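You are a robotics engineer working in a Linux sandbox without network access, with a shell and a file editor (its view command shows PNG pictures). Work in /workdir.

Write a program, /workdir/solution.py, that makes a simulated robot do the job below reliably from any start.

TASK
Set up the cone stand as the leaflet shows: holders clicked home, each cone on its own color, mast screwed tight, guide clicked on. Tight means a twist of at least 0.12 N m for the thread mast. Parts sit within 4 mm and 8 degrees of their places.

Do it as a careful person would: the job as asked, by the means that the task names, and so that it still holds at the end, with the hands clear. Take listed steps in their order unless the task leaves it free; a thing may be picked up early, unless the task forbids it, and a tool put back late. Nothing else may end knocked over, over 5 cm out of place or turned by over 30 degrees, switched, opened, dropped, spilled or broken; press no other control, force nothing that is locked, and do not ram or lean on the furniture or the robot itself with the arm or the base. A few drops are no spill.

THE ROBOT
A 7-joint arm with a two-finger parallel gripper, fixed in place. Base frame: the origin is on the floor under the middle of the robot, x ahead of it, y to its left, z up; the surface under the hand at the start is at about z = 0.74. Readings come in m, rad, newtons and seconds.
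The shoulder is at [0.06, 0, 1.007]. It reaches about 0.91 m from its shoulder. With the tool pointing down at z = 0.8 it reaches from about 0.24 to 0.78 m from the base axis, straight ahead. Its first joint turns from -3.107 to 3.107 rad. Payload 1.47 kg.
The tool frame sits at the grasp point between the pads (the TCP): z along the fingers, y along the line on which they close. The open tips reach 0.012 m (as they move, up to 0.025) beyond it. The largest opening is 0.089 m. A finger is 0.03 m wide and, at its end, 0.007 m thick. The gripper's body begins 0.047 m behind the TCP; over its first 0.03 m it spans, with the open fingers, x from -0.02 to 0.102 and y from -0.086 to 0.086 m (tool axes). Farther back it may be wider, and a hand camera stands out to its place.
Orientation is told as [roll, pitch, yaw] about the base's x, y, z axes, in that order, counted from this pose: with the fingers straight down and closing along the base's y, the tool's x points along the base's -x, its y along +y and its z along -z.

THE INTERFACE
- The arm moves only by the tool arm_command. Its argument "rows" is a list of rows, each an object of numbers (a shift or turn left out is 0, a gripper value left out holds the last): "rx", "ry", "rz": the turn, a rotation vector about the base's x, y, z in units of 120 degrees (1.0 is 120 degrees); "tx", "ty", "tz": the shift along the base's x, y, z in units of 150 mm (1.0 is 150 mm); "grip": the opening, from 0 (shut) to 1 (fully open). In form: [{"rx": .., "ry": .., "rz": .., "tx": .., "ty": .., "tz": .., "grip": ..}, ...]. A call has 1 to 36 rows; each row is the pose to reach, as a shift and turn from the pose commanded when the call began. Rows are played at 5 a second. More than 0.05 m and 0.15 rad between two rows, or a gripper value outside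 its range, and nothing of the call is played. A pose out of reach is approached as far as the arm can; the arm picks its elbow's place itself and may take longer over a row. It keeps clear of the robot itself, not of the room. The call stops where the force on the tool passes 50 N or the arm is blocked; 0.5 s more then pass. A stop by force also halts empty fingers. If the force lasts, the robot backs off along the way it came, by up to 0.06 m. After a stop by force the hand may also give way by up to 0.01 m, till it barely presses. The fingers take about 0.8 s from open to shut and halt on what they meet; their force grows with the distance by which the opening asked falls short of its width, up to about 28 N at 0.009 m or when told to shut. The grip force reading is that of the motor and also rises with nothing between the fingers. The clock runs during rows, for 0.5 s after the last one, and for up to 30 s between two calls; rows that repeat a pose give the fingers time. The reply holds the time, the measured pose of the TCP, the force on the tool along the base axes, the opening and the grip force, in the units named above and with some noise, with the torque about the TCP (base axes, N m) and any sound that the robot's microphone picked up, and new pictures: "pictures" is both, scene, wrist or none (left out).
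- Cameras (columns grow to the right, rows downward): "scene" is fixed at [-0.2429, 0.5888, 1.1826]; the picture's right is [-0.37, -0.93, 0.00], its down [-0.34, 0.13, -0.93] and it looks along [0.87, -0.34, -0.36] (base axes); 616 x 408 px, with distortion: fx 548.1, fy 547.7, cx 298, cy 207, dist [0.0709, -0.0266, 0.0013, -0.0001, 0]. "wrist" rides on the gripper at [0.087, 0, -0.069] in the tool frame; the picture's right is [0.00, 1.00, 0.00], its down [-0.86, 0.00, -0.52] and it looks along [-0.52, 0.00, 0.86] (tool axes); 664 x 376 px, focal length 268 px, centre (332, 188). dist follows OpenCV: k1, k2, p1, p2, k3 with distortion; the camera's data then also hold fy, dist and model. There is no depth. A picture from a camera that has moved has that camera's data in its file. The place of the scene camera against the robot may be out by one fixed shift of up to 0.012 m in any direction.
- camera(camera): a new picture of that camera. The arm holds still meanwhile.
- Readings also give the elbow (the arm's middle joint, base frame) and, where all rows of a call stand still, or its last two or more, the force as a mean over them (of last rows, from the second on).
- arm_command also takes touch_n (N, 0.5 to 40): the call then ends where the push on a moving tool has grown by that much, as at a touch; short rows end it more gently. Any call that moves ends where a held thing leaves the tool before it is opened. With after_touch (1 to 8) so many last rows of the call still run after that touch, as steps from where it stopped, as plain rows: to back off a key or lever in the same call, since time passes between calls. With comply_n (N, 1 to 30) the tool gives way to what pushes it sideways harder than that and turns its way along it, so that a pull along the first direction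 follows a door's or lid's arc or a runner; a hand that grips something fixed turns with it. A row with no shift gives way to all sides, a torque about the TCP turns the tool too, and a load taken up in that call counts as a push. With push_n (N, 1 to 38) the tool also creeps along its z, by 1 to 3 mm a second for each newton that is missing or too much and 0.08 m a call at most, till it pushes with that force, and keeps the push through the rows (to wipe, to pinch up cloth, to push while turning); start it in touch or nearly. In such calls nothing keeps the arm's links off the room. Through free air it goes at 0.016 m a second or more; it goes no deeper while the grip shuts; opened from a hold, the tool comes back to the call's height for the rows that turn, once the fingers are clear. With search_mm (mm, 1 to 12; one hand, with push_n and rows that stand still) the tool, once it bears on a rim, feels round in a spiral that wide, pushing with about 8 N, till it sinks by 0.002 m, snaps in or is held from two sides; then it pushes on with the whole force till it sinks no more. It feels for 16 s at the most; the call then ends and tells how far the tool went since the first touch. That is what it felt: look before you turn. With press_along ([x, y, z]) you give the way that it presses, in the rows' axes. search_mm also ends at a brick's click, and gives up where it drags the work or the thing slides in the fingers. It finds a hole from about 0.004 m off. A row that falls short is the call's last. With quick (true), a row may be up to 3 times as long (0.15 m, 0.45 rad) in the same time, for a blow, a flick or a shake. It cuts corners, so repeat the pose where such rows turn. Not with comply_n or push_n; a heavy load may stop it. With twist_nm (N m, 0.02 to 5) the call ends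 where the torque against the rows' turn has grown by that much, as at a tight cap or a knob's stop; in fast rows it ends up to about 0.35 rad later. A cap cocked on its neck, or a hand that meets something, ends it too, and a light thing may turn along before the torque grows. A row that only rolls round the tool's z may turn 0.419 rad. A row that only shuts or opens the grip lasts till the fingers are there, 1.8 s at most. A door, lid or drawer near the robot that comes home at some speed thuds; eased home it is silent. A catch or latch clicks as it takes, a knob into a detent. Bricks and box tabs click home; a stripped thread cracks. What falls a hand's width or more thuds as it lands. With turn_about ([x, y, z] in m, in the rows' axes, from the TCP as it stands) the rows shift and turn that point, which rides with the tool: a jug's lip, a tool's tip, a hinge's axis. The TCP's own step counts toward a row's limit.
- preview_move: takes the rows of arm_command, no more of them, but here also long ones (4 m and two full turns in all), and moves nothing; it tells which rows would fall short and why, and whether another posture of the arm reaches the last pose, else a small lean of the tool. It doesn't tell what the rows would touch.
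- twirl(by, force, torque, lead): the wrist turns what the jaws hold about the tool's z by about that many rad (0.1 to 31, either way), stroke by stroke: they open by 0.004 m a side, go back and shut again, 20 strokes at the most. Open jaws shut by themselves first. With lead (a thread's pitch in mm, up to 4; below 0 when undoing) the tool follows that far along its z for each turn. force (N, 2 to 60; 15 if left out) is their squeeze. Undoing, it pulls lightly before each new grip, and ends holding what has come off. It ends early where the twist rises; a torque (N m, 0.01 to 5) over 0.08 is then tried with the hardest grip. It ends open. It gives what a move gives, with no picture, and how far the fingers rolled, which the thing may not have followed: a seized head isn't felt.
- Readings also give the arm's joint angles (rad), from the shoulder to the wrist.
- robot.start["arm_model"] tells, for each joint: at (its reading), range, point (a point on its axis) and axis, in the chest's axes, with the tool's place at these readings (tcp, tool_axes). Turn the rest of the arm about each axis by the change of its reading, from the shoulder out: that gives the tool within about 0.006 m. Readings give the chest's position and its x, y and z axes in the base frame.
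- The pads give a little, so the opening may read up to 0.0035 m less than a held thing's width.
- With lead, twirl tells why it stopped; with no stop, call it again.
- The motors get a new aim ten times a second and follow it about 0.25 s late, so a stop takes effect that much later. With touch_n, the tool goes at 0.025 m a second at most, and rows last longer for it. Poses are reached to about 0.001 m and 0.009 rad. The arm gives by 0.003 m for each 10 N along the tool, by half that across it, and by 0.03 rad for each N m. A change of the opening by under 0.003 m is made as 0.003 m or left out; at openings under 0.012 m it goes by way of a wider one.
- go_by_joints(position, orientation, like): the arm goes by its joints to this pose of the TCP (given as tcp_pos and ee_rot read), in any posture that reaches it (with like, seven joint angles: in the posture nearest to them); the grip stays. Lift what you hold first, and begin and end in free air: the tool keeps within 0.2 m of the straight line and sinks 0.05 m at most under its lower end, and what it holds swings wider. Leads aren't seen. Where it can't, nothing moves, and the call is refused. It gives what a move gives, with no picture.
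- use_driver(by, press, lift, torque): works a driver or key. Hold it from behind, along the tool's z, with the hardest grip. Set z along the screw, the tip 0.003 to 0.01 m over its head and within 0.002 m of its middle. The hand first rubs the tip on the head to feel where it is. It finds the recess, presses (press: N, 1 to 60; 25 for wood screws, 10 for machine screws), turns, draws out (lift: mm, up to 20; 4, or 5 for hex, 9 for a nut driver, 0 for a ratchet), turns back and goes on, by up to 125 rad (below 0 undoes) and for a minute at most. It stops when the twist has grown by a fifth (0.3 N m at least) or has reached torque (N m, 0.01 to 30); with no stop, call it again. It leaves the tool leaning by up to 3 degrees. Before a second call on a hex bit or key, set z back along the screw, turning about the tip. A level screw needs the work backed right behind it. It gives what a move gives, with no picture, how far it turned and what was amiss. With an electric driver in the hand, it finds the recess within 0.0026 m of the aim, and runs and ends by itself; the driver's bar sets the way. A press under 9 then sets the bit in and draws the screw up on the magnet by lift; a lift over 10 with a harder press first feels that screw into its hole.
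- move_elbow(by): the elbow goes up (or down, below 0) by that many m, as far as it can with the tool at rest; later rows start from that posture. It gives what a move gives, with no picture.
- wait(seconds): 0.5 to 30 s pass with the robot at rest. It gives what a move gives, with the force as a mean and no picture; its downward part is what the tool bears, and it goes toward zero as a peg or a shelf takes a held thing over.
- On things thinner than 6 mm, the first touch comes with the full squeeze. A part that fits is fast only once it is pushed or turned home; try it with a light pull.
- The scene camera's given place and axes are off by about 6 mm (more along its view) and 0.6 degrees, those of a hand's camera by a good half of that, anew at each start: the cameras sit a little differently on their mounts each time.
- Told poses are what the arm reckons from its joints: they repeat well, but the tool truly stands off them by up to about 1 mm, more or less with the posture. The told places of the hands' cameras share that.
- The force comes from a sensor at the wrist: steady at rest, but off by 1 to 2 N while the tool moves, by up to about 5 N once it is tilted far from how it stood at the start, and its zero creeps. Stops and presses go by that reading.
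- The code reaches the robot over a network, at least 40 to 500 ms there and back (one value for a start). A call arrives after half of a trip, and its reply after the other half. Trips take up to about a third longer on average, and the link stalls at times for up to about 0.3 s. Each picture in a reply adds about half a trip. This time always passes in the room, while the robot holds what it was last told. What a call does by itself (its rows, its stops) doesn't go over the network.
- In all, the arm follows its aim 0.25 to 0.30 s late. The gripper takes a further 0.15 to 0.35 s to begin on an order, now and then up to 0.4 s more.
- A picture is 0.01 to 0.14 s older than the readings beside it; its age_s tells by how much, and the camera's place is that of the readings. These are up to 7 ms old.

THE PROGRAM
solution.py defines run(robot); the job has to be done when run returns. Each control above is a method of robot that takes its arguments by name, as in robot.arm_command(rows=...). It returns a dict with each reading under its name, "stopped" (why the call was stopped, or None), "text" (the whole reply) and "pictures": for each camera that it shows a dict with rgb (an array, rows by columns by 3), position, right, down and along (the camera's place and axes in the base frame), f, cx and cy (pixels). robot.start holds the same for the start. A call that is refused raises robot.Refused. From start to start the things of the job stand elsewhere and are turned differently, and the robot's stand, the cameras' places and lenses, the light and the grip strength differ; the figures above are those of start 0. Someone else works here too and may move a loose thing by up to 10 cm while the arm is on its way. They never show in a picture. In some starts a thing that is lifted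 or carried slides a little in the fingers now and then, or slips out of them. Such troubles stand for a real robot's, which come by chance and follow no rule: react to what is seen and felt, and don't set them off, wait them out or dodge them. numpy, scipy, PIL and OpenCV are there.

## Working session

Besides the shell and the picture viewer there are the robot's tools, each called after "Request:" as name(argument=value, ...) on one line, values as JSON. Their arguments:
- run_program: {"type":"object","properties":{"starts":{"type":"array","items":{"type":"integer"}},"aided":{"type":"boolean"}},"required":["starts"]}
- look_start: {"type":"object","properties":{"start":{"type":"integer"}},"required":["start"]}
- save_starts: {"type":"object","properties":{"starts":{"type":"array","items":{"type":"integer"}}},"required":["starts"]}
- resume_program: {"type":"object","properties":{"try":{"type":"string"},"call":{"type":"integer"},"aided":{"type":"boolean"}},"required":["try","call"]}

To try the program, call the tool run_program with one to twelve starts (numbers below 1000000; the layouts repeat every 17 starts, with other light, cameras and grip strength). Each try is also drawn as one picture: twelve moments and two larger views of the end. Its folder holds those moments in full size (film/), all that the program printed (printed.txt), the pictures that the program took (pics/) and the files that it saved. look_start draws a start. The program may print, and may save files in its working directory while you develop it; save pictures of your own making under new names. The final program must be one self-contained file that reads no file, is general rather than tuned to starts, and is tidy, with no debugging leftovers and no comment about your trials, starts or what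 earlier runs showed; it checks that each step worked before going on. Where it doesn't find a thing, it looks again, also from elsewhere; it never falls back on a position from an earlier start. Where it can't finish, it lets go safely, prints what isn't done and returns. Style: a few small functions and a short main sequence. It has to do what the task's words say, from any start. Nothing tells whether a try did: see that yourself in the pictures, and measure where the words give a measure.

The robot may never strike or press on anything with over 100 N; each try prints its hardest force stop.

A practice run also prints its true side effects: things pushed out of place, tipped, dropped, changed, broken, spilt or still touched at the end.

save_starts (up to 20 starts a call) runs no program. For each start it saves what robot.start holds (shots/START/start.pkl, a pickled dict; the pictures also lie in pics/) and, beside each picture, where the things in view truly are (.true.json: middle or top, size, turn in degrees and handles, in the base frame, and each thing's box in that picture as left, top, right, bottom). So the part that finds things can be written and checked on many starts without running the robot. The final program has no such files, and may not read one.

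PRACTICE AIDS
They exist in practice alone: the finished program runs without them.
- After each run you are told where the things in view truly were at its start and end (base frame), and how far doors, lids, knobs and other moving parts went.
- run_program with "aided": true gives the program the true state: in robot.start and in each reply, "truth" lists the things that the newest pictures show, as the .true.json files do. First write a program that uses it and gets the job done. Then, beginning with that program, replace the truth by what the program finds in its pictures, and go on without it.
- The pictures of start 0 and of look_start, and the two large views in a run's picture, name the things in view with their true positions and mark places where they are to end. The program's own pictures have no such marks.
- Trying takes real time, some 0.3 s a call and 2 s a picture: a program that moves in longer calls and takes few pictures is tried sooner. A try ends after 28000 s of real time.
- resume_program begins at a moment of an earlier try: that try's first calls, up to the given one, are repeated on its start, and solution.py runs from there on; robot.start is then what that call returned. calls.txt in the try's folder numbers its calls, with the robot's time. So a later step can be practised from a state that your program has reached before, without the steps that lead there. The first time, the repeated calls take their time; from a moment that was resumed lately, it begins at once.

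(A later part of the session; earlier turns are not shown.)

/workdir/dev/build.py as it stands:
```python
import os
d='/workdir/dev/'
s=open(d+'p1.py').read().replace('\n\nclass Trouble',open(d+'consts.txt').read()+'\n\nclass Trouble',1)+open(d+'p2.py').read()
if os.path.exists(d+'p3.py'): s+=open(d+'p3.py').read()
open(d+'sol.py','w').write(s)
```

Request:
run_program(starts=[1])

```text
start 1: the program ran to its end; ended at 312 s after 149 calls; force stops 0; side effects: none; picture: runs/014_start1/film.png
truly, at the start (base frame, m): cone stand base middle [0.53, 0.233, 0.765], turned -45.0 degrees; yellow serger cone middle [0.368, 0.183, 0.787], turned -171.0 degrees; green serger cone middle [0.626, 0.041, 0.787], turned 143.0 degrees; red serger cone middle [0.419, 0.379, 0.787], turned -50.0 degrees; blue serger cone middle [0.349, 0.322, 0.787], turned -151.0 degrees; thread mast middle [0.77, 0.054, 0.835], turned -160.0 degrees; thread guide middle [0.751, 0.209, 0.754], turned -142.0 degrees; cone holder middle [0.653, 0.335, 0.755], turned 39.0 degrees; cone holder middle [0.57, 0.478, 0.755], turned 107.0 degrees; cone holder middle [0.41, 0.529, 0.755], turned -168.0 degrees; cone holder middle [0.44, 0.112, 0.755], turned -63.0 degrees; leaflet middle [0.772, 0.492, 0.873], turned -49.0 degrees
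truly, at the end (base frame, m): cone stand base middle [0.53, 0.233, 0.765], turned -45.0 degrees; yellow serger cone middle [0.368, 0.183, 0.787], turned -171.0 degrees; green serger cone middle [0.626, 0.041, 0.787], turned 143.0 degrees; red serger cone middle [0.419, 0.379, 0.787], turned -50.0 degrees; blue serger cone middle [0.349, 0.322, 0.787], turned -151.0 degrees; thread mast middle [0.77, 0.054, 0.835], turned -160.0 degrees; thread guide middle [0.751, 0.209, 0.754], turned -142.0 degrees; cone holder middle [0.653, 0.335, 0.755], turned 39.0 degrees; cone holder middle [0.57, 0.478, 0.755], turned 107.0 degrees; cone holder middle [0.363, 0.463, 0.76], turned -153.0 degrees; cone holder middle [0.53, 0.16, 0.777], turned 180.0 degrees; leaflet middle [0.772, 0.492, 0.873], turned -49.0 degrees
[90] Looking again: the arm did not arrive (None).
[149] Looking again: the holder is not where it was.
```

```bash
cd /workdir; cat > dev/show.sh <<'E'
#!/bin/bash
# show.sh dir from to
awk -v a=$2 -v b=$3 '/^[0-9]/{n=$1} n>=a&&n<=b' /workdir/runs/$1/dbg.txt | grep -v "^[0-9]* look" | sed -E 's/ mean force: \[[^]]*\]//; s/<bring<assembl?e?//; s/ t [0-9.]+ / /' | cut -c1-${4:-230}
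E
chmod +x dev/show.sh; dev/show.sh 014_start1 49 92; dev/show.sh 014_start1 128 150
```

```text
51 travel<calibrate<survey 21  [0.5305, 0.2342, 0.9822] F [0.2, -0.1, 0.1] w 0.0 20.9 q357 [ 2.5  0.1 -2.4]
    fit calibrate base [0.5299 0.2328 0.7558] d [-0.1 -2.2 -1.2] turn 0.0 tilt 0.0 [1.   0.99 0.99 0.99]
    fit survey base [0.5299 0.2328 0.7558] d [ 0. -0.  0.] turn 0.0 tilt 0.0 [1.   0.99 0.99 0.99]
    fit sits holder [0.5302 0.1589 0.7595] d [ 0.4 -0.3  3.7] turn 0.9 tilt 0.9 [0.15 0.15 0.13 0.12]
    fit sits holder [0.6052 0.2329 0.7588] d [1.8 0.2 3. ] turn 2.0 tilt 2.0 [0.22 0.14 0.12 0.11]
    fit sits holder [0.5307 0.308  0.7581] d [0.8 1.7 2.3] turn 3.2 tilt 3.2 [0.21 0.2  0.12 0.11]
    fit sits holder [0.4562 0.2322 0.758 ] d [-0.2 -0.6  2.2] turn 1.2 tilt 1.2 [0.3  0.2  0.13 0.12]
    fit sits blue cone [0.5301 0.1589 0.7554] d [ 0.2 -0.3 -0.4] turn 0.3 tilt 0.3 [0.12 0.1  0.1  0.08]
    fit sits red cone [0.6044 0.2337 0.7546] d [ 0.9  1.  -1.2] turn 0.6 tilt 0.6 [0.14 0.13 0.12 0.11]
    fit sits green cone [0.5306 0.3061 0.7556] d [ 0.6 -0.2 -0.2] turn 0.6 tilt 0.6 [0.15 0.12 0.11 0.1 ]
    fit sits yellow cone [0.4559 0.2326 0.7542] d [-0.5 -0.3 -1.6] turn 0.7 tilt 0.7 [0.13 0.1  0.1  0.09]
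    fit sits mast [0.5301 0.2329 0.7576] d [0.2 0.1 1.3] turn 0.4 tilt 0.4 [0.32 0.29 0.29 0.28]
    fit sits guide [0.53   0.2326 0.9211] d [ 0.1 -0.1 -0.2] turn 0.9 tilt 0.9 [0.14 0.12 0.11 0.1 ]
  SURVEY None cpu 28 mount [-0.0024 -0.0007 -0.0032 -0.0057  0.0091  0.0014] [] [('blue cone', [0.348, 0.322, 0.774], 0), ('red cone', [0.419, 0.379, 0.774], 0), ('green cone', [0.626, 0.04, 0.773], 0), ('yellow cone', [0.368, 0.1
53 move<lift<rise_clear<reach_for<take<turn_ove 9  [0.5303, 0.2344, 1.0801] F [0.3, -0.2, 0.2] w 0.0 20.8 q357 [ 2.5  0.1 -2.4]
54 jump<rise_clear<reach_for<take<turn_over<bri 0  [0.4894, 0.2143, 1.06] F [0.3, -0.5, -0.3] w 0.0 21.1 q357 [ 0.6  0.4 -0.3]
55 grip<reach_for<take<turn_over 2  [0.4895, 0.214, 1.06] F [0.2, -0.2, -0.5] w 0.0456 0.2 q357 [ 0.6  0.4 -0.3]
57 travel<reach_for<take<turn_over 27  [0.4394, 0.1114, 0.9638] F [0.6, -0.3, 0.3] w 0.0456 0.0 q357 [0.7 0.5 1. ]
58 travel<reach_for<take<turn_over 7  [0.4397, 0.1109, 0.8439] F [0.1, 0.0, 0.2] w 0.0456 0.0 q357 [0.7 0.4 1. ]
    fit spot_it holder [0.4309 0.1284 0.7573] d [ 0.4 -0.2  0.4] turn 0.8 tilt 100.0 [0.69]
60 move<reach_for<take<turn_over 4  [0.4398, 0.1107, 0.8286] F [0.6, -0.3, 0.3] w 0.0456 0.0 q357 [0.7 0.4 1. ]
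61 feel<reach_for<take<turn_over 16 {'touch_n': 5} [0.4397, 0.1108, 0.7686] F [0.7, -0.5, 0.5] w 0.0456 0.1 q357 [0.7 0.2 1. ]
62 grip<take<turn_over 2  [0.4397, 0.1107, 0.7687] F [0.7, -0.5, 0.9] w 0.0328 27.9 q357 [0.7 0.2 1. ]
63 move<lift<take<turn_over 6  [0.4401, 0.1108, 0.8185] F [0.4, -0.3, 0.0] w 0.0328 28.1 q357 [0.8 0.4 1. ]
65 travel<turn_over 25  [0.5371, 0.0462, 0.7962] F [-0.1, -0.5, -0.4] w 0.0328 28.2 q357 [ 1.2 -3.1  1.9]
    fit measure_held holder [0.5444 0.0479 0.7708] d [-0.3 -0.3 -3.8] turn 2.8 tilt 23.0 [0.64]
    fit measure_held holder [0.5443 0.0482 0.7785] d [-0.4 -0.1 -1.2] turn 0.6 tilt 19.7 [0.54]
    fit measure_held holder [0.5444 0.0479 0.7704] d [-0.3 -0.3  1.8] turn 3.1 tilt 23.3 [0.64]
    fit measure_held holder [0.5446 0.0481 0.7727] d [-3.1 -1.  -3.4] turn 8.9 tilt 20.6 [0.61]
    fit measure_held holder [0.5444 0.0479 0.7704] d [ 2.9  0.5 -3.3] turn 5.4 tilt 23.4 [0.64]
    fit measure_held holder [0.5455 0.0479 0.7653] d [ 0.9 -0.3  2.7] turn 4.4 tilt 15.9 [0.24]
    fit measure_held holder [0.5443 0.0482 0.777 ] d [-3.4 -0.9 -4.1] turn 8.6 tilt 20.2 [0.57]
    fit measure_held holder [0.543  0.0478 0.7776] d [ 1.5  0.4 -1.1] turn 1.7 tilt 30.5 [0.47]
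    fit measure_held holder [0.5449 0.0483 0.7771] d [-2.8 -0.8  7. ] turn 2.6 tilt 14.2 [0.49]
    fit measure_held holder [0.5444 0.0479 0.7699] d [2.9 0.5 2.2] turn 5.0 tilt 23.8 [0.67]
    fit measure_held holder [0.5455 0.0483 0.772 ] d [-2.2 -0.7  7.9] turn 1.8 tilt 9.9 [0.3]
    fit measure_held holder [0.5443 0.0481 0.7655] d [2.8 0.6 3.7] turn 2.7 tilt 26.2 [0.6]
67 move<turn_over 3  [0.5375, 0.0456, 0.7816] F [-0.4, -0.1, -0.8] w 0.0328 28.0 q357 [ 1.2 -3.1  1.8]
68 feel<turn_over 11 {'touch_n': 3} [0.5373, 0.046, 0.7677] F [-0.4, -0.7, -0.5] w 0.0328 28.4 q357 [ 1.1 -3.1  1.7]
69 grip<let_go<turn_over 2  [0.5373, 0.0461, 0.7678] F [-0.2, -0.8, -0.4] w 0.0468 0.1 q357 [ 1.1 -3.1  1.7]
70 move<let_go<turn_over 7  [0.5035, 0.0371, 0.8283] F [-0.2, -0.4, -0.2] w 0.0468 0.0 q357 [ 1.3 -2.9  1.6]
71 move<lift<rise_clear<reach_for<take<bring<as 19  [0.5034, 0.0373, 1.0799] F [-0.5, -0.5, -1.0] w 0.0468 0.0 q357 [ 2.3 -1.3  0.7]
72 jump<rise_clear<reach_for<take 0  [0.5384, 0.0404, 1.0601] F [0.2, -0.5, -0.3] w 0.0468 0.0 q357 [ 0.6  0.4 -0.3]
73 grip<reach_for<take 2  [0.5385, 0.0404, 1.0601] F [0.1, -0.5, -0.3] w 0.0468 0.0 q357 [ 0.6  0.4 -0.3]
75 travel<reach_for<take 21  [0.5427, 0.0474, 0.8413] F [0.3, -0.1, 0.3] w 0.0468 0.1 q357 [ 0.6 -0.2 -0.3]
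    fit spot_it holder [0.5419 0.044  0.7383] d [-1.2 -3.4 -0.5] turn 0.5 tilt 0.5 [0.75]
77 move<reach_for<take 4  [0.542, 0.0445, 0.8261] F [0.5, 0.0, 0.3] w 0.0468 0.1 q357 [ 0.5 -0.2 -0.3]
78 feel<reach_for<take 16 {'touch_n': 5} [0.5416, 0.0439, 0.7665] F [0.4, -0.1, 0.5] w 0.0468 0.1 q357 [ 0.5 -0.4 -0.2]
79 grip<take 2  [0.5416, 0.0437, 0.7667] F [0.5, -0.1, 0.8] w 0.0323 28.0 q357 [ 0.5 -0.4 -0.2]
80 move<lift<take 6  [0.5417, 0.0436, 0.8166] F [0.1, -0.1, 0.0] w 0.0323 28.1 q357 [ 0.6 -0.3 -0.3]
82 travel 12  [0.5299, 0.1589, 0.8429] F [0.5, 0.4, 0.2] w 0.0323 28.2 q357 [ 0.6 -0.2  0.2]
    fit measure_held holder [0.5296 0.1588 0.8131] d [-0.7 -0.1 -1.4] turn 2.7 tilt 2.5 [0.83]
    fit line_up base [0.5297 0.2329 0.7558] d [-0.2  0.2  0. ] turn 0.0 tilt 0.0 [0.95]
84 move<line_up<insert 4  [0.531, 0.1592, 0.8245] F [0.3, 0.0, 0.3] w 0.0323 28.4 q357 [ 0.6 -0.3  0.2]
    fit measure_held holder [0.5294 0.159  0.7946] d [ 0.1 -0.1 -0.1] turn 0.2 tilt 0.4 [0.79]
    fit measure_held holder [0.5344 0.1601 0.8014] d [5.1 1.  1.6] turn 1.0 tilt 1.0 [0.41]
    fit measure_held holder [0.5242 0.1574 0.7881] d [-5.1 -1.7 -0.6] turn 4.1 tilt 4.0 [0.44]
    fit measure_held holder [0.5294 0.159  0.7946] d [-4.2 -1.2 -0.3] turn 8.2 tilt 0.6 [0.79]
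    fit measure_held holder [0.5294 0.159  0.7947] d [ 4.4  1.1 -0.6] turn 8.5 tilt 0.4 [0.79]
    fit measure_held holder [0.5267 0.1576 0.7802] d [-2.6 -1.5 -2.5] turn 3.1 tilt 3.2 [0.27]
    fit measure_held holder [0.5359 0.1607 0.7996] d [ 2.3  0.5 -0.3] turn 5.4 tilt 14.2 [0.35]
    fit measure_held holder [0.5348 0.1606 0.8035] d [9.8 2.6 3.1] turn 4.9 tilt 3.5 [0.44]
    fit measure_held holder [0.5294 0.16   0.7898] d [-4.2 -0.3  0.9] turn 7.5 tilt 1.2 [0.35]
    fit measure_held holder [0.5247 0.1581 0.7905] d [-0.2  0.1  1.2] turn 0.6 tilt 9.0 [0.36]
    fit measure_held holder [0.531  0.1583 0.78  ] d [-2.6 -2.  -2.8] turn 1.2 tilt 9.9 [0.28]
    fit measure_held holder [0.5177 0.1546 0.7803] d [-7.3 -3.3 -3. ] turn 0.8 tilt 9.2 [0.49]
    fit line_up base [0.5297 0.2328 0.7558] d [ 0.  -0.1  0. ] turn 0.0 tilt 0.0 [0.96]
86 move<line_up<insert 3  [0.5309, 0.1593, 0.8246] F [0.2, -0.1, 0.4] w 0.0323 28.1 q357 [ 0.6 -0.3  0.2]
87 feel<lower<insert 22 {'touch_n': 4} [0.5303, 0.1593, 0.8066] F [0.0, -0.3, 0.6] w 0.0323 28.1 q357 [ 0.6 -0.3  0.3] stopped in row 12: the force on the tool changed by as much as was asked; the commanded pose now lies on the ro
88 press<insert 8 {'push_n': 37, 'press_along': [0, 0, -1]} [0.5314, 0.1597, 0.7817] F [-19.0, -5.1, 38.5] w 0.0319 28.3 q357 [ 0.6 -0.4  0.3] heard: snap
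89 grip<let_go 2  [0.5316, 0.1598, 0.7817] F [0.2, -0.1, 0.3] w 0.0456 0.0 q357 [ 0.6 -0.4  0.3]
90 move<let_go 7  [0.5318, 0.1601, 0.834] F [0.5, 0.1, 0.2] w 0.0456 0.1 q357 [ 0.6 -0.2  0.2]
  PRINT Looking again: the arm did not arrive (None).
91 grip<let_go<free_hand 2  [0.5319, 0.1602, 0.834] F [0.4, 0.2, 0.2] w 0.0596 0.1 q357 [ 0.6 -0.2  0.2]
92 move<let_go<free_hand 7  [0.5337, 0.1604, 0.9042] F [0.6, -0.2, 0.2] w 0.0596 0.1 q357 [ 0.6 -0.2  0.2]
    fit survey base [0.5299 0.2328 0.7558] d [-0.1 -2.2  0. ] turn 0.0 tilt 0.0 [1.   0.99 0.98 0.98]
    fit sits holder [0.5302 0.1592 0.7561] d [ 0.3 -0.   0.3] turn 0.5 tilt 0.5 [0.98 0.98 0.98 0.98]
    fit sits holder [0.6044 0.2337 0.7615] d [0.9 0.9 5.7] turn 1.4 tilt 1.4 [0.18 0.18 0.17 0.16]
    fit sits holder [0.532  0.3072 0.7606] d [2.1 0.8 4.8] turn 2.7 tilt 2.7 [0.2  0.16 0.13 0.11]
    fit sits holder [0.4573 0.2342 0.76  ] d [0.9 1.4 4.2] turn 1.0 tilt 1.0 [0.33 0.09 0.07 0.05]
    fit sits blue cone [0.5299 0.1574 0.7571] d [-0.1 -1.8  1.3] turn 0.9 tilt 0.9 [0.17 0.16 0.14 0.09]
    fit sits red cone [0.6034 0.2334 0.7565] d [-0.1  0.6  0.7] turn 0.7 tilt 0.7 [0.09 0.09 0.08 0.08]
    fit sits green cone [0.5296 0.3061 0.7547] d [-0.3 -0.2 -1.1] turn 0.3 tilt 0.3 [0.15 0.12 0.11 0.1 ]
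    fit sits yellow cone [0.4548 0.2332 0.7547] d [-1.6  0.4 -1.1] turn 1.7 tilt 1.7 [0.14 0.14 0.1  0.09]
    fit sits mast [0.5301 0.2327 0.7579] d [ 0.2 -0.1  1.6] turn 0.4 tilt 0.4 [0.28 0.21 0.19 0.18]
    fit sits guide [0.5295 0.2321 0.9225] d [-0.4 -0.7  1.2] turn 0.8 tilt 0.8 [0.14 0.09 0.08 0.06]
    fit review blue cone [0.3482 0.3211 0.7383] d [ 0.9 -0.6 -0.3] turn 0.7 tilt 0.2 [1.   0.99 0.91 0.9 ]
    fit review red cone [0.4191 0.3789 0.7383] d [ 0.1 -0.4 -0.2] turn 0.1 tilt 0.1 [1.   0.96 0.94 0.91]
    fit review green cone [0.626  0.0402 0.7384] d [0.1 0.  0.1] turn 0.1 tilt 0.2 [1.   0.97 0.94 0.93]
    fit review yellow cone [0.3679 0.1825 0.7387] d [ 0.3 -0.1 -0.6] turn 0.0 tilt 0.2 [0.98 0.95 0.92 0.92]
    fit review mast [0.7695 0.0527 0.7442] d [ 0.2 -0.1 -0.2] turn 0.0 tilt 0.1 [0.78 0.75 0.75 0.69]
    fit review guide [0.7505 0.2085 0.7369] d [ 0.6  0.  -0.3] turn 0.6 tilt 0.2 [0.83 0.81 0.8  0.8 ]
    fit review holder [0.4292 0.5333 0.7563] d [-0.1  0.4 -1.1] turn 0.4 tilt 99.1 [0.94 0.93 0.92 0.87]
    fit review holder [0.5762 0.4586 0.7568] d [-0.1 -0.2 -0.6] turn 0.2 tilt 99.5 [0.92 0.88 0.85 0.84]
    fit review holder [0.637  0.3221 0.7564] d [-0.2  0.1 -0.6] turn 0.4 tilt 99.4 [0.93 0.89 0.86 0.85]
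  SURVEY None cpu 2 mount [-0.0024 -0.0007 -0.0032 -0.0057  0.0091  0.0014] [('holder', 'blue')] [('blue cone', [0.348, 0.321, 0.773], 0), ('red cone', [0.419, 0.379, 0.773], 0), ('green cone', [0.626, 0.04, 0.773], 0), ('yellow c
129 grip<reach_for<take<turn_over 2  [0.2205, 0.3228, 1.0597] F [0.6, -0.1, -0.1] w 0.0464 0.0 q357 [ 0.5  0.5 -0.4]
131 travel<reach_for<take<turn_over 27  [0.4096, 0.5292, 1.0601] F [-0.1, -0.4, -0.3] w 0.0464 0.0 q357 [ 0.7 -0.6 -2. ]
132 travel<reach_for<take<turn_over 12  [0.4102, 0.5283, 0.8434] F [-0.2, -0.1, -0.2] w 0.0464 0.0 q357 [ 0.6 -0.9 -1.8]
    fit spot_it holder [0.4281 0.5321 0.7571] d [-1.1 -1.2  0.7] turn 0.5 tilt 99.4 [0.77]
134 move<reach_for<take<turn_over 3  [0.4085, 0.5283, 0.8287] F [0.4, -0.2, -0.3] w 0.0464 0.1 q357 [ 0.6 -0.9 -1.7]
135 feel<reach_for<take<turn_over 16 {'touch_n': 5} [0.4086, 0.5278, 0.7691] F [-0.1, -0.3, -0.2] w 0.0464 0.0 q357 [ 0.5 -1.  -1.6]
136 grip<take<turn_over 2  [0.4086, 0.5277, 0.769] F [0.0, -0.4, -0.2] w 0.0328 28.4 q357 [ 0.5 -1.  -1.6]
137 move<lift<take<turn_over 6  [0.4086, 0.5278, 0.819] F [0.2, -0.2, -0.6] w 0.0328 27.7 q357 [ 0.6 -0.9 -1.7]
139 travel<turn_over 27  [0.3756, 0.4796, 0.8437] F [0.7, 0.0, -0.2] w 0.0328 27.7 q357 [ 0.8  0.2 -0.7]
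140 travel<turn_over 14  [0.3617, 0.4607, 0.7957] F [0.2, -0.3, -0.9] w 0.0328 27.9 q357 [ 0.5  0.8 -0.4]
    fit measure_held holder [0.3681 0.4644 0.7692] d [-0.7 -0.5 -4.9] turn 3.0 tilt 22.3 [0.7]
    fit measure_held holder [0.3681 0.4641 0.7771] d [-0.8 -0.7 -2.1] turn 0.8 tilt 19.4 [0.48]
    fit measure_held holder [0.3681 0.4644 0.7688] d [-0.7 -0.5  0.7] turn 3.2 tilt 22.5 [0.66]
    fit measure_held holder [0.3704 0.4655 0.7695] d [-1.2 -0.9 -6.1] turn 6.1 tilt 16.8 [0.43]
    fit measure_held holder [0.3681 0.4643 0.7688] d [ 2.2  1.2 -4.4] turn 5.2 tilt 22.7 [0.68]
    fit measure_held holder [0.3684 0.4646 0.7718] d [-0.4 -0.3  9.6] turn 1.6 tilt 17.7 [0.61]
    fit measure_held holder [0.3718 0.4657 0.776 ] d [ 0.3 -0.7 -4.6] turn 3.1 tilt 13.8 [0.36]
    fit measure_held holder [0.367  0.4634 0.7749] d [ 1.1  0.3 -3.2] turn 2.6 tilt 30.4 [0.41]
    fit measure_held holder [0.3686 0.4647 0.7773] d [-2.9 -1.8  7.6] turn 0.2 tilt 10.9 [0.59]
    fit measure_held holder [0.3681 0.4643 0.7683] d [2.2 1.2 1.2] turn 4.9 tilt 23.1 [0.65]
    fit measure_held holder [0.3687 0.4647 0.7757] d [-2.9 -1.7 12.1] turn 0.6 tilt 11.3 [0.44]
    fit measure_held holder [0.3681 0.4643 0.7679] d [2.2 1.2 6.7] turn 4.6 tilt 23.4 [0.62]
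142 move<turn_over 3  [0.3616, 0.4607, 0.7822] F [0.5, -0.4, -0.7] w 0.0328 27.8 q357 [ 0.5  0.8 -0.4]
143 feel<turn_over 11 {'touch_n': 3} [0.3616, 0.4606, 0.7678] F [0.1, -0.3, -0.4] w 0.0328 27.8 q357 [ 0.5  0.8 -0.4]
144 grip<let_go<turn_over 2  [0.3616, 0.4606, 0.7678] F [0.0, -0.3, -0.4] w 0.0468 0.1 q357 [ 0.5  0.8 -0.4]
145 move<let_go<turn_over 7  [0.3313, 0.4431, 0.8288] F [0.1, -0.2, -1.1] w 0.0468 0.1 q357 [ 0.6  0.9 -0.4]
146 grip<reach_for<take 2  [0.3313, 0.4432, 0.8287] F [0.1, -0.2, -1.1] w 0.0468 0.0 q357 [ 0.6  0.9 -0.4]
148 travel<reach_for<take 19  [0.367, 0.4634, 0.8415] F [0.5, 0.0, 0.1] w 0.0468 0.0 q357 [ 1.   2.2 -3.1]
    fit spot_it holder [0.3634 0.463  0.7385] d [-3.7 -0.6 -0.3] turn 0.2 tilt 0.2 [0.54]
  PRINT Looking again: the holder is not where it was.
cpu 33.885223739
```

```bash
cd /workdir/dev; wc -l p1.py consts.txt p2.py p3.py wrap.py build.py; cat p1.py
```

```text
  439 p1.py
   26 consts.txt
  344 p2.py
  330 p3.py
   65 wrap.py
    5 build.py
 1209 total
"""Sets up the cone stand: holders clicked home, cones on their colours, mast tight, guide on."""
import collections
import itertools

import cv2
import numpy as np
from scipy.spatial import Delaunay
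from scipy.spatial.transform import Rotation

UP = np.array([0., 0., 1.])
SHOULDER = np.array([.06, 0., 1.007])
TOOL_DOWN = np.diag([-1., 1., -1.])
TABLE_GUESS = .74
PLATE, PLATE_HALF, BOSS, PIN = .017, .095, .0131, .034
PINS = .052 * np.array([[1, 1, 0], [-1, 1, 0], [-1, -1, 0], [1, -1, 0]])
LEAFLET = .42, .27, .577
COLOURS = ("blue", "red", "green", "yellow")
# Lowest and highest hue, saturation and value of each tint.
TINTS = {"red": ((-14, .5, .1), (14, 1, 1)), "yellow": ((35, .6, .15), (68, 1, 1)),
         "green": ((80, .33, .08), (155, 1, 1)), "blue": ((200, .3, .08), (245, 1, 1)),
         "pale": ((-60, 0, .3), (300, .45, 1)), "dark": ((-60, 0, 0), (300, .5, .33))}


class Trouble(Exception):
    """A step did not work out, so the table has to be looked over again."""


# ---------------------------------------------------------------- geometry

def turn(vector):
    return Rotation.from_rotvec(vector).as_matrix()


def unit(v):
    return v / (np.linalg.norm(v, axis=-1, keepdims=True) + 1e-12)


def wrap(angle):
    return (angle + np.pi) % (2 * np.pi) - np.pi


def heading(angle):
    return np.stack([np.cos(angle), np.sin(angle), 0 * angle], -1)


def bearing(v):
    return np.arctan2(v[..., 1], v[..., 0])


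def tipped(yaw, tilt):
    """Axes whose z is tipped from the vertical by `tilt` towards `yaw`."""
    return turn(yaw * UP) @ turn([0, tilt, 0])


def righting(axis):
    """The shortest turn that brings `axis` upright."""
    about = np.cross(axis, UP)
    return turn(unit(about) * np.arctan2(np.linalg.norm(about), axis[2]))


def hand(yaw, lean=0.):
    """Tool axes with the camera on the side `yaw` and the fingers leaning towards that side."""
    return tipped(yaw + np.pi, lean) @ TOOL_DOWN


def circle(radius, height, gap=.004):
    """Points on a level circle, and the circle's direction at each."""
    count = max(10, int(2 * np.pi * radius / gap))
    out = heading(np.arange(count) * 2 * np.pi / count)
    return radius * out + height * UP, np.cross(UP, out)


class Shape:
    """A turned part: profile and visible rims as (radius, height) in mm, and how it can rest.

    A rest is a tilt in degrees and the foot's height over the ground; `key` is the height of
    the point on the axis that shows the part's tint."""

    def __init__(self, profile, rims, key=0., rests=(), discs=()):
        self.radii, self.heights = np.array(profile, float).T / 1000
        self.heights += 1e-7 * np.arange(len(profile))
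        self.key, self.rests = key, rests
        circles = [circle(r / 1000, h / 1000) for r, h in rims]
        circles += [(circle(r / 1000, 0)[0] + pin, circle(r / 1000, 0)[1]) for r in discs for pin in PINS]
        self.rim_points, self.rim_ways = (np.concatenate(part) for part in zip(*circles))
        levels = np.arange(.002, self.heights[-1] - .001, .003)
        self.sides = self.radius(levels), levels, (self.radius(levels + 1e-5) - self.radius(levels)) / 1e-5
        skin = [circle(r, h, .008)[0] for r, h in zip(self.radius(levels[::3]), levels[::3])]
        self.skin = np.concatenate(skin + [self.rim_points[::2]])

    def radius(self, height):
        return np.interp(height, self.heights, self.radii, 0, 0)

    def outline(self, eyes):
        """Edge points, their directions and whether they show, from each eye in the part's frame."""
        radius, level, slope = (np.tile(v, 2) for v in self.sides)
        cosine = (radius + slope * (eyes[:, 2:] - level)) / (np.hypot(eyes[:, :1], eyes[:, 1:2]) + 1e-9)
        side = np.repeat([1, -1], len(level) // 2)
        out = heading(bearing(eyes)[:, None] + side * np.arccos(np.clip(cosine, -1, 1)))
        each = (len(eyes), 1, 1)
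        points = np.hstack([radius[:, None] * out + level[:, None] * UP, np.tile(self.rim_points, each)])
        ways = np.hstack([slope[:, None] * out + UP, np.tile(self.rim_ways, each)])
        steps = np.array([.002, .005, .01, .02, .04, .07])[:, None, None, None]
        rays = points + steps * unit(eyes[:, None] - points)
        shows = (np.hypot(rays[..., 0], rays[..., 1]) > self.radius(rays[..., 2]) - 3e-4).all(0)
        shows[:, :len(level)] &= np.abs(cosine) < 1
        return points, ways, shows


SHAPES = {
    "base": Shape([(11.6, 0), (11.6, 13.1)], [(11.6, 13.1), (4.4, 13.1)], discs=(38, 11.7)),
    "holder": Shape([(16.5, 0), (16.5, 13), (11, 40)], [(3.8, 0), (16.5, 0), (11, 40), (3.8, 40)],
                    .017, [(0, 0), (100, .0185), (180, .04)]),
    "cone": Shape([(25.5, 0), (27, 8), (21, 78), (12, 78), (12, 94)],
                  [(25.5, 0), (27, 8), (21, 78), (12, 78), (12, 94), (6.5, 94)], .035, [(0, 0), (95, .0276)]),
    "mast": Shape([(4, 0), (4, 12), (5, 12), (5, 121), (11, 121), (11, 149), (5, 149), (5, 165), (3, 165), (3, 179)],
                  [(4, 0), (5, 12), (11, 121), (11, 149), (5, 165), (3, 179)], .135, [(0, .006), (87, .0045)]),
    "guide": Shape([(8.7, 0), (8.7, 27.5)], [(8.7, 27.5), (45, 2), (48, 2)], .02, [(0, 0)]),
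    "block": Shape([(42, 0), (42, 40)], [(42, 40), (28, 40), (14, 40)]),
}


class Thing:
    """Something on the table: the middle of its foot, and its axes with z along it."""

    def __init__(self, kind, foot, axes=np.eye(3), tint=None):
        self.kind, self.shape, self.foot, self.axes, self.tint = kind, SHAPES[kind], foot, axes, tint

    def __str__(self):
        return f"{self.tint} cone" if self.kind == "cone" else self.kind

    @property
    def axis(self):
        return self.axes[:, 2]

    @property
    def key(self):
        return self.foot + self.shape.key * self.axis

    @property
    def upright(self):
        return self.axis[2] > .9

    @property
    def lying(self):
        return abs(self.axis[2]) < .5

    def at(self, points):
        return self.foot + points @ self.axes.T

    def outline(self, eye):
        points, ways, shows = self.shape.outline(((eye - self.foot) @ self.axes)[None])
        return self.at(points[shows]), ways[shows] @ self.axes.T


def hand_boxes(opening):
    """Low and high corners of boxes round the hand in tool axes; the first five show in pictures."""
    half, tip = opening / 2, .025 - .013 * (opening / .089) ** 2
    links = .053 + .4 * opening
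    return np.array([
        [(-.015, half, tip - .022), (.015, half + .0075, tip)],
        [(-.015, -half - .0075, tip - .022), (.015, -half, tip)],
        [(-.016, half, tip - .06), (.016, half + .014, tip - .02)],
        [(-.016, -half - .014, tip - .06), (.016, -half, tip - .02)],
        [(-.02, -links, -.065), (.02, links, tip - .06)],
        [(-.03, -max(links, .055), -.13), (.03, max(links, .055), -.047)],
        [(-.045, -.048, -.3), (.045, .048, -.13)],
        [(-.06, -.03, -.13), (-.03, .03, -.085)],
        [(.03, -.015, -.135), (.09, .015, -.09)],
        [(.07, -.022, -.105), (.112, .022, -.066)]])


# ---------------------------------------------------------------- vision

def sample(image, pixels):
    """The image's values at fractional pixels; zero outside it."""
    flat = pixels.reshape(-1, 2).astype("f4")
    padded = np.concatenate([flat, np.zeros((256 - len(flat) % 256, 2), "f4")]).reshape(-1, 256, 2)
    values = cv2.remap(image, padded, None, cv2.INTER_LINEAR).reshape((-1,) + image.shape[2:])
    return values[:len(flat)].reshape(pixels.shape[:-1] + image.shape[2:])


def edge_tensor(rgb):
    """Products of the gradients of brightness and colour, relative to the local light."""
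    red, green, blue = np.moveaxis(rgb, 2, 0)
    layers = np.dstack([rgb.mean(2), 1.5 * (red - blue), .7 * (red + blue - 2 * green)])
    light = 32 * (cv2.GaussianBlur(rgb.mean(2), (0, 0), 5)[..., None] + 20)
    gx, gy = cv2.Scharr(layers, -1, 1, 0) / light, cv2.Scharr(layers, -1, 0, 1) / light
    return np.dstack([(gx * gx).sum(2), (gx * gy).sum(2), (gy * gy).sum(2)])


def edge_strength(tensor, across):
    """Strength of the edges that run at right angles to the direction `across`."""
    x, y = across[..., 0], across[..., 1]
    wanted = tensor[..., 0] * x * x + 2 * tensor[..., 1] * x * y + tensor[..., 2] * y * y
    return np.sqrt(np.maximum(3 * wanted - 2 * (tensor[..., 0] + tensor[..., 2]), 0))


def sureness(strength):
    return strength ** 2 / (strength ** 2 + .01 ** 2)


class View:
    """A wrist picture. `mount` is the shared correction of the camera's told place and axes."""

    def __init__(self, picture, mount, hand_corners):
        self.mount, self.hand_corners, self.raw = mount, hand_corners, picture["rgb"]
        self.told_eye = np.array(picture["position"], float)
        self.told_axes = np.array([picture["right"], picture["down"], picture["along"]], float).T
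        self.f, self.centre = picture["f"], np.array([picture["cx"], picture["cy"]]) - .5
        rgb = cv2.GaussianBlur(self.raw.astype("f4"), (0, 0), .7)
        self.hsv = cv2.cvtColor(rgb / 255, cv2.COLOR_RGB2HSV)
        self.hsv[..., 0] = (self.hsv[..., 0] + 60) % 360 - 60
        self.tensor = edge_tensor(rgb)
        self.edge_maps = None

    @property
    def eye(self):
        return self.told_eye + self.told_axes @ self.mount[:3]

    @property
    def axes(self):
        return self.told_axes @ turn(self.mount[3:])

    def project(self, points):
        seen = (points - self.eye) @ self.axes
        return np.clip(self.centre + self.f * seen[..., :2] / np.maximum(seen[..., 2:], 1e-3), -3e4, 3e4)

    def across(self, points, ways):
        """Pixels of outline points, and the directions across the outline there."""
        pixels = self.project(points)
        along = unit(self.project(points + 1e-4 * ways) - pixels)
        return pixels, np.stack([-along[..., 1], along[..., 0]], -1)

    def tint(self, name):
        low, high = np.array(TINTS[name], float)
        return cv2.inRange(self.hsv, low, high + 1e-3).astype("f4") / 255

    def clear(self, things=()):
        """Mask of the pixels that neither the hand nor these things cover."""
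        mask = np.pad(np.ones(np.array(self.raw.shape[:2]) - 6, "f4"), 3)
        solids = list(self.hand_corners)
        for thing in things:
            rims = [thing.at(circle(r, h)[0]) for r, h in zip(thing.shape.radii, thing.shape.heights)]
            solids += [np.concatenate(pair) for pair in zip(rims, rims[1:])]
        for solid in solids:
            cv2.fillConvexPoly(mask, cv2.convexHull(np.round(self.project(solid)).astype("i4")), 0)
        return cv2.erode(mask, np.ones((5, 5)))

    def nearest_edges(self, pixels, across, reach):
        """How far across the outline the best edge within reach lies, and how sure it is."""
        steps = np.arange(-np.ceil(reach) - 1, np.ceil(reach) + 1.1, .5)
        line = edge_strength(sample(self.tensor, pixels[:, None] + steps[:, None] * across[:, None]), across[:, None])
        inner = line[:, 2:-2]
        merit = (inner >= line[:, 1:-3]) * (inner >= line[:, 3:-1]) * inner / (inner + .03)
        merit *= np.exp(-.5 * (1.5 * steps[2:-2] / reach) ** 2)
        best = merit.argmax(1) + 2
        before, peak, after = (line[np.arange(len(best)), best + k] for k in (-2, 0, 2))
        shift = np.clip(.5 * (before - after) / np.minimum(before - 2 * peak + after, -1e-6), -.6, .6)
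        return steps[best] + shift, (merit.max(1) > 0) * sureness(peak)

    def rough_edges(self, pixels, across):
        """Whether an edge of about the right direction lies near each pixel."""
        if self.edge_maps is None:
            maps = np.array([sureness(edge_strength(self.tensor, way)) for way in heading(np.arange(8) * np.pi / 8)], "f4")
            maps = np.array([cv2.dilate(layer, np.ones((3, 3))) for layer in maps])
            self.edge_maps = maps - .6 * np.roll(maps, 4, 0)
        rows, columns = self.raw.shape[:2]
        x, y = np.moveaxis(np.round(pixels).astype(int), -1, 0)
        layer = np.round(bearing(across) * 8 / np.pi).astype(int) % 8
        return self.edge_maps[layer, y.clip(0, rows - 1), x.clip(0, columns - 1)]


def fit(thing, views, spread, frame=np.eye(3), others=(), reaches=(6, 4, 3, 2, 1.5, 1.5), mount_spread=0.):
    """Moves a thing till its outline lies on the edges; returns the share that does, by view.

    `spread` tells how far it may be off: three shifts and three turns, along the axes of `frame`."""
    spread = np.r_[spread, mount_spread * np.repeat([1, 2], 3)]
    foot, axes, pivot, mount = thing.foot, thing.axes, thing.key, views[0].mount.copy()
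    masks = [view.clear([other for other in others if other is not thing and (
        thing.kind == "base" or np.linalg.norm(other.key - view.eye) < np.linalg.norm(pivot - view.eye))])
        for view in views]
    change = np.zeros(12)
    for reach in reaches:
        normal, pull, shares = np.eye(12), -change, []
        for view, mask in zip(views, masks):
            points, ways = thing.outline(view.eye)
            pixels, across = view.across(points, ways)
            shown = sample(mask, pixels) > .99
            if shown.sum() < max(12, .2 * len(shown)):
                continue
            points, across = points[shown], across[shown]
            offset, sure = view.nearest_edges(pixels[shown], across, reach)
            seen = (points - view.eye) @ view.axes
            slope = np.c_[across, -(across * seen[:, :2]).sum(1) / seen[:, 2]] * view.f / seen[:, 2:]
            way = slope @ view.axes.T
            rates = np.hstack([way @ frame, np.cross(points - thing.key, way) @ frame, -slope, np.cross(slope, seen)]) * spread
            weight = sure / (1 + (offset / (.4 * reach)) ** 2)
            normal += rates.T @ (rates * weight[:, None])
            pull += rates.T @ (weight * offset)
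            shares.append(np.mean(sure * (np.abs(offset) < 1.2)))
        change = change + np.linalg.solve(normal, pull)
        shift, twist, remount = np.split(change * spread, [3, 6])
        twist = turn(frame @ twist)
        thing.foot, thing.axes = pivot + frame @ shift + twist @ (foot - pivot), twist @ axes
        views[0].mount[:] = mount + remount
    return sorted(shares, reverse=True)


def table_grid(step):
    """Cells of a level grid over all that the arm can reach."""
    x, y = np.meshgrid(np.arange(-.4, .92, step), np.arange(-.92, .92, step), indexing="ij")
    return np.stack([x + SHOULDER[0], y, 0 * x], -1)


def tint_share(views, points, name):
    """The share of the views of each point in which it has that tint."""
    hits = count = 0
    for view in views:
        pixels, mask = view.project(points), view.clear()
        hits, count = hits + sample(view.tint(name) * mask, pixels), count + sample(mask, pixels)
    return hits / np.maximum(count, 1)


def bare_radius(views, points):
    """How far the table is seen to be bare round each point."""
    radius = np.zeros(points.shape[:-1])
    for view in views:
        tensor = edge_tensor(cv2.GaussianBlur(view.raw.astype("f4"), (0, 0), 1.6))
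        slope = np.sqrt(tensor[..., 0] + tensor[..., 2])
        plain = (slope < max(.009, 5 * np.percentile(slope, 25))) * view.clear() * view.tint("pale")
        room = cv2.distanceTransform(plain.astype("u1"), cv2.DIST_L2, 3)
        depth = (points - view.eye) @ view.axes[:, 2]
        radius = np.maximum(radius, sample(room, view.project(points)) * depth / view.f)
    return radius


def find_base(views, height):
    """The base and the colour at each of its pins, from four discs of different colour; or None."""
    step = .005
    cells = table_grid(step) + height * UP
    band = np.abs(np.hypot(*np.mgrid[-7:8, -7:8]) * step - .029) < .006
    maps = np.array([cv2.filter2D(tint_share(views, cells, name), -1, band / band.sum()) for name in COLOURS])
    best = (.3, None, None)
    for yaw in np.radians(np.arange(0, 90, 4)):
        shifts = np.round(PINS @ turn(yaw * UP).T / step).astype(int)
        at_pins = np.array([np.roll(maps, -shift[:2], (1, 2)) for shift in shifts])
        score = at_pins.max(0).min(0) * at_pins.max(1).min(0)
        x, y = np.unravel_index(score.argmax(), score.shape)
        if score[x, y] > best[0]:
            best = (score[x, y], Thing("base", cells[x, y], turn(yaw * UP)),
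                    [COLOURS[k] for k in at_pins[:, :, x, y].argmax(1)])
    return best[1:]


def matched_points(views):
    """Points in space at which features of two views meet."""
    sift, features, points = cv2.SIFT_create(contrastThreshold=.02), [], [np.zeros((0, 3))]
    for view in views:
        marks, looks = sift.detectAndCompute(cv2.cvtColor(view.raw, cv2.COLOR_RGB2GRAY), view.clear().astype("u1"))
        if len(marks) > 1:
            rays = np.c_[(cv2.KeyPoint_convert(marks) - view.centre) / view.f, np.ones(len(marks))]
            features.append((view.eye, unit(rays @ view.axes.T), looks))
    for (eye, rays, looks), (eye2, rays2, looks2) in itertools.combinations(features, 2):
        pairs = np.array([(best.queryIdx, best.trainIdx) for best, second in cv2.BFMatcher().knnMatch(looks, looks2, k=2)
                          if best.distance < .8 * second.distance], int).reshape(-1, 2)
        first, second = rays[pairs[:, 0]], rays2[pairs[:, 1]]
        normal = np.cross(first, second)
        spread = (normal * normal).sum(1)
        depth = (np.cross(eye2 - eye, second) * normal).sum(1) / (spread + 1e-9)
        meet = (np.abs(unit(normal) @ (eye2 - eye)) < .002) & (depth > .05) & (spread > .02)
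        points.append((eye + depth[:, None] * first)[meet])
    return np.concatenate(points)


def find_leaflet(views, height):
    """Points all over the leaflet, which is the printed plane that leans back; or None."""
    width, tall, slant = LEAFLET
    points = matched_points(views)
    points = points[np.abs(points[:, 2] - height - tall / 2) < tall / 2 - .012]
    points = points[np.unique(np.round(points / .008), axis=0, return_index=True)[1]]
    if len(points) < 12:
        return None
    backs = heading(np.radians(np.arange(360)))
    depths = backs @ points.T - slant * (points[:, 2] - height)
    votes = np.array([np.exp(-((row[:, None] - row) / .004) ** 2).sum(1) for row in depths])
    way, best = np.unravel_index(votes.argmax(), votes.shape)
    if votes.max() < 10:
        return None
    along, rising = np.cross(UP, backs[way]), UP + slant * backs[way]
    foot = depths[way, best] * backs[way] + height * UP
    printed = np.percentile(points[np.abs(depths[way] - depths[way, best]) < .004] @ along, [8, 92])
    slack = max(width - np.ptp(printed), .01) / 2
    middles = foot + (printed.mean() + np.arange(-slack, slack, .002))[:, None] * along
    sides = np.concatenate([end * along + np.arange(.01, .2, .005)[:, None] * rising for end in (-width / 2, width / 2)])
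    evidence = 0
    for view in views:
        pixels, across = view.across(middles[:, None] + sides, rising)
        evidence += (view.rough_edges(pixels, across) * sample(view.clear(), pixels)).sum(1)
    face = np.linspace(-.52, .52, 25)[:, None, None] * width * along + np.linspace(0, tall, 19)[:, None] * rising
    return middles[evidence.argmax()] + face


def match_outline(shape, cells, poses, views):
    """How well the outline meets the edges, for each pose (rows) with its key point at each cell."""
    middle = cells.mean(0)
    feet = middle - shape.key * poses[:, :, 2]
    total, count = np.zeros((2, len(poses), len(cells)))
    for view, mask in views:
        shifts = view.project(cells) - view.project(middle)
        if not sample(mask, view.project(cells)).any():
            continue
        points, ways, shows = shape.outline(np.einsum("nij,ni->nj", poses, view.eye - feet))
        back = poses.transpose(0, 2, 1)
        pixels, across = view.across(feet[:, None] + points @ back, ways @ back)
        pixels = pixels[:, None] + shifts[:, None]
        weight = sample(mask, pixels) * (shows / shows.sum(1, keepdims=True))[:, None]
        total += (view.rough_edges(pixels, across[:, None]) * weight).sum(2)
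        count += weight.sum(2)
    return total / (count + .3)


def guesses(kind, tint, views, cells, most):
    """The likeliest poses of a thing that rests at one of the ground's cells."""
    shape, found = SHAPES[kind], []
    masked = [(view, view.clear()) for view in views]
    for tilt, height in shape.rests:
        yaws = np.arange(18 if tilt % 180 else 1) * np.pi / 9
        poses = np.array([tipped(yaw, np.radians(tilt)) for yaw in yaws])
        keys = cells + (height + shape.key * poses[0, 2, 2]) * UP
        keys = keys[tint_share(views, keys, tint) > .45]
        tiles = np.floor(keys[:, 0] / .04) * 1000 + np.floor(keys[:, 1] / .04)
        for tile in np.unique(tiles):
            near = keys[tiles == tile]
            score = match_outline(shape, near, poses, masked)
            for pose in np.argsort(-score.max(1))[:2]:
                foot = near[score[pose].argmax()] - shape.key * poses[pose, :, 2]
                found.append((score[pose].max(), Thing(kind, foot, poses[pose], tint)))
    return sorted(found, key=lambda pair: -pair[0])[:most]
```

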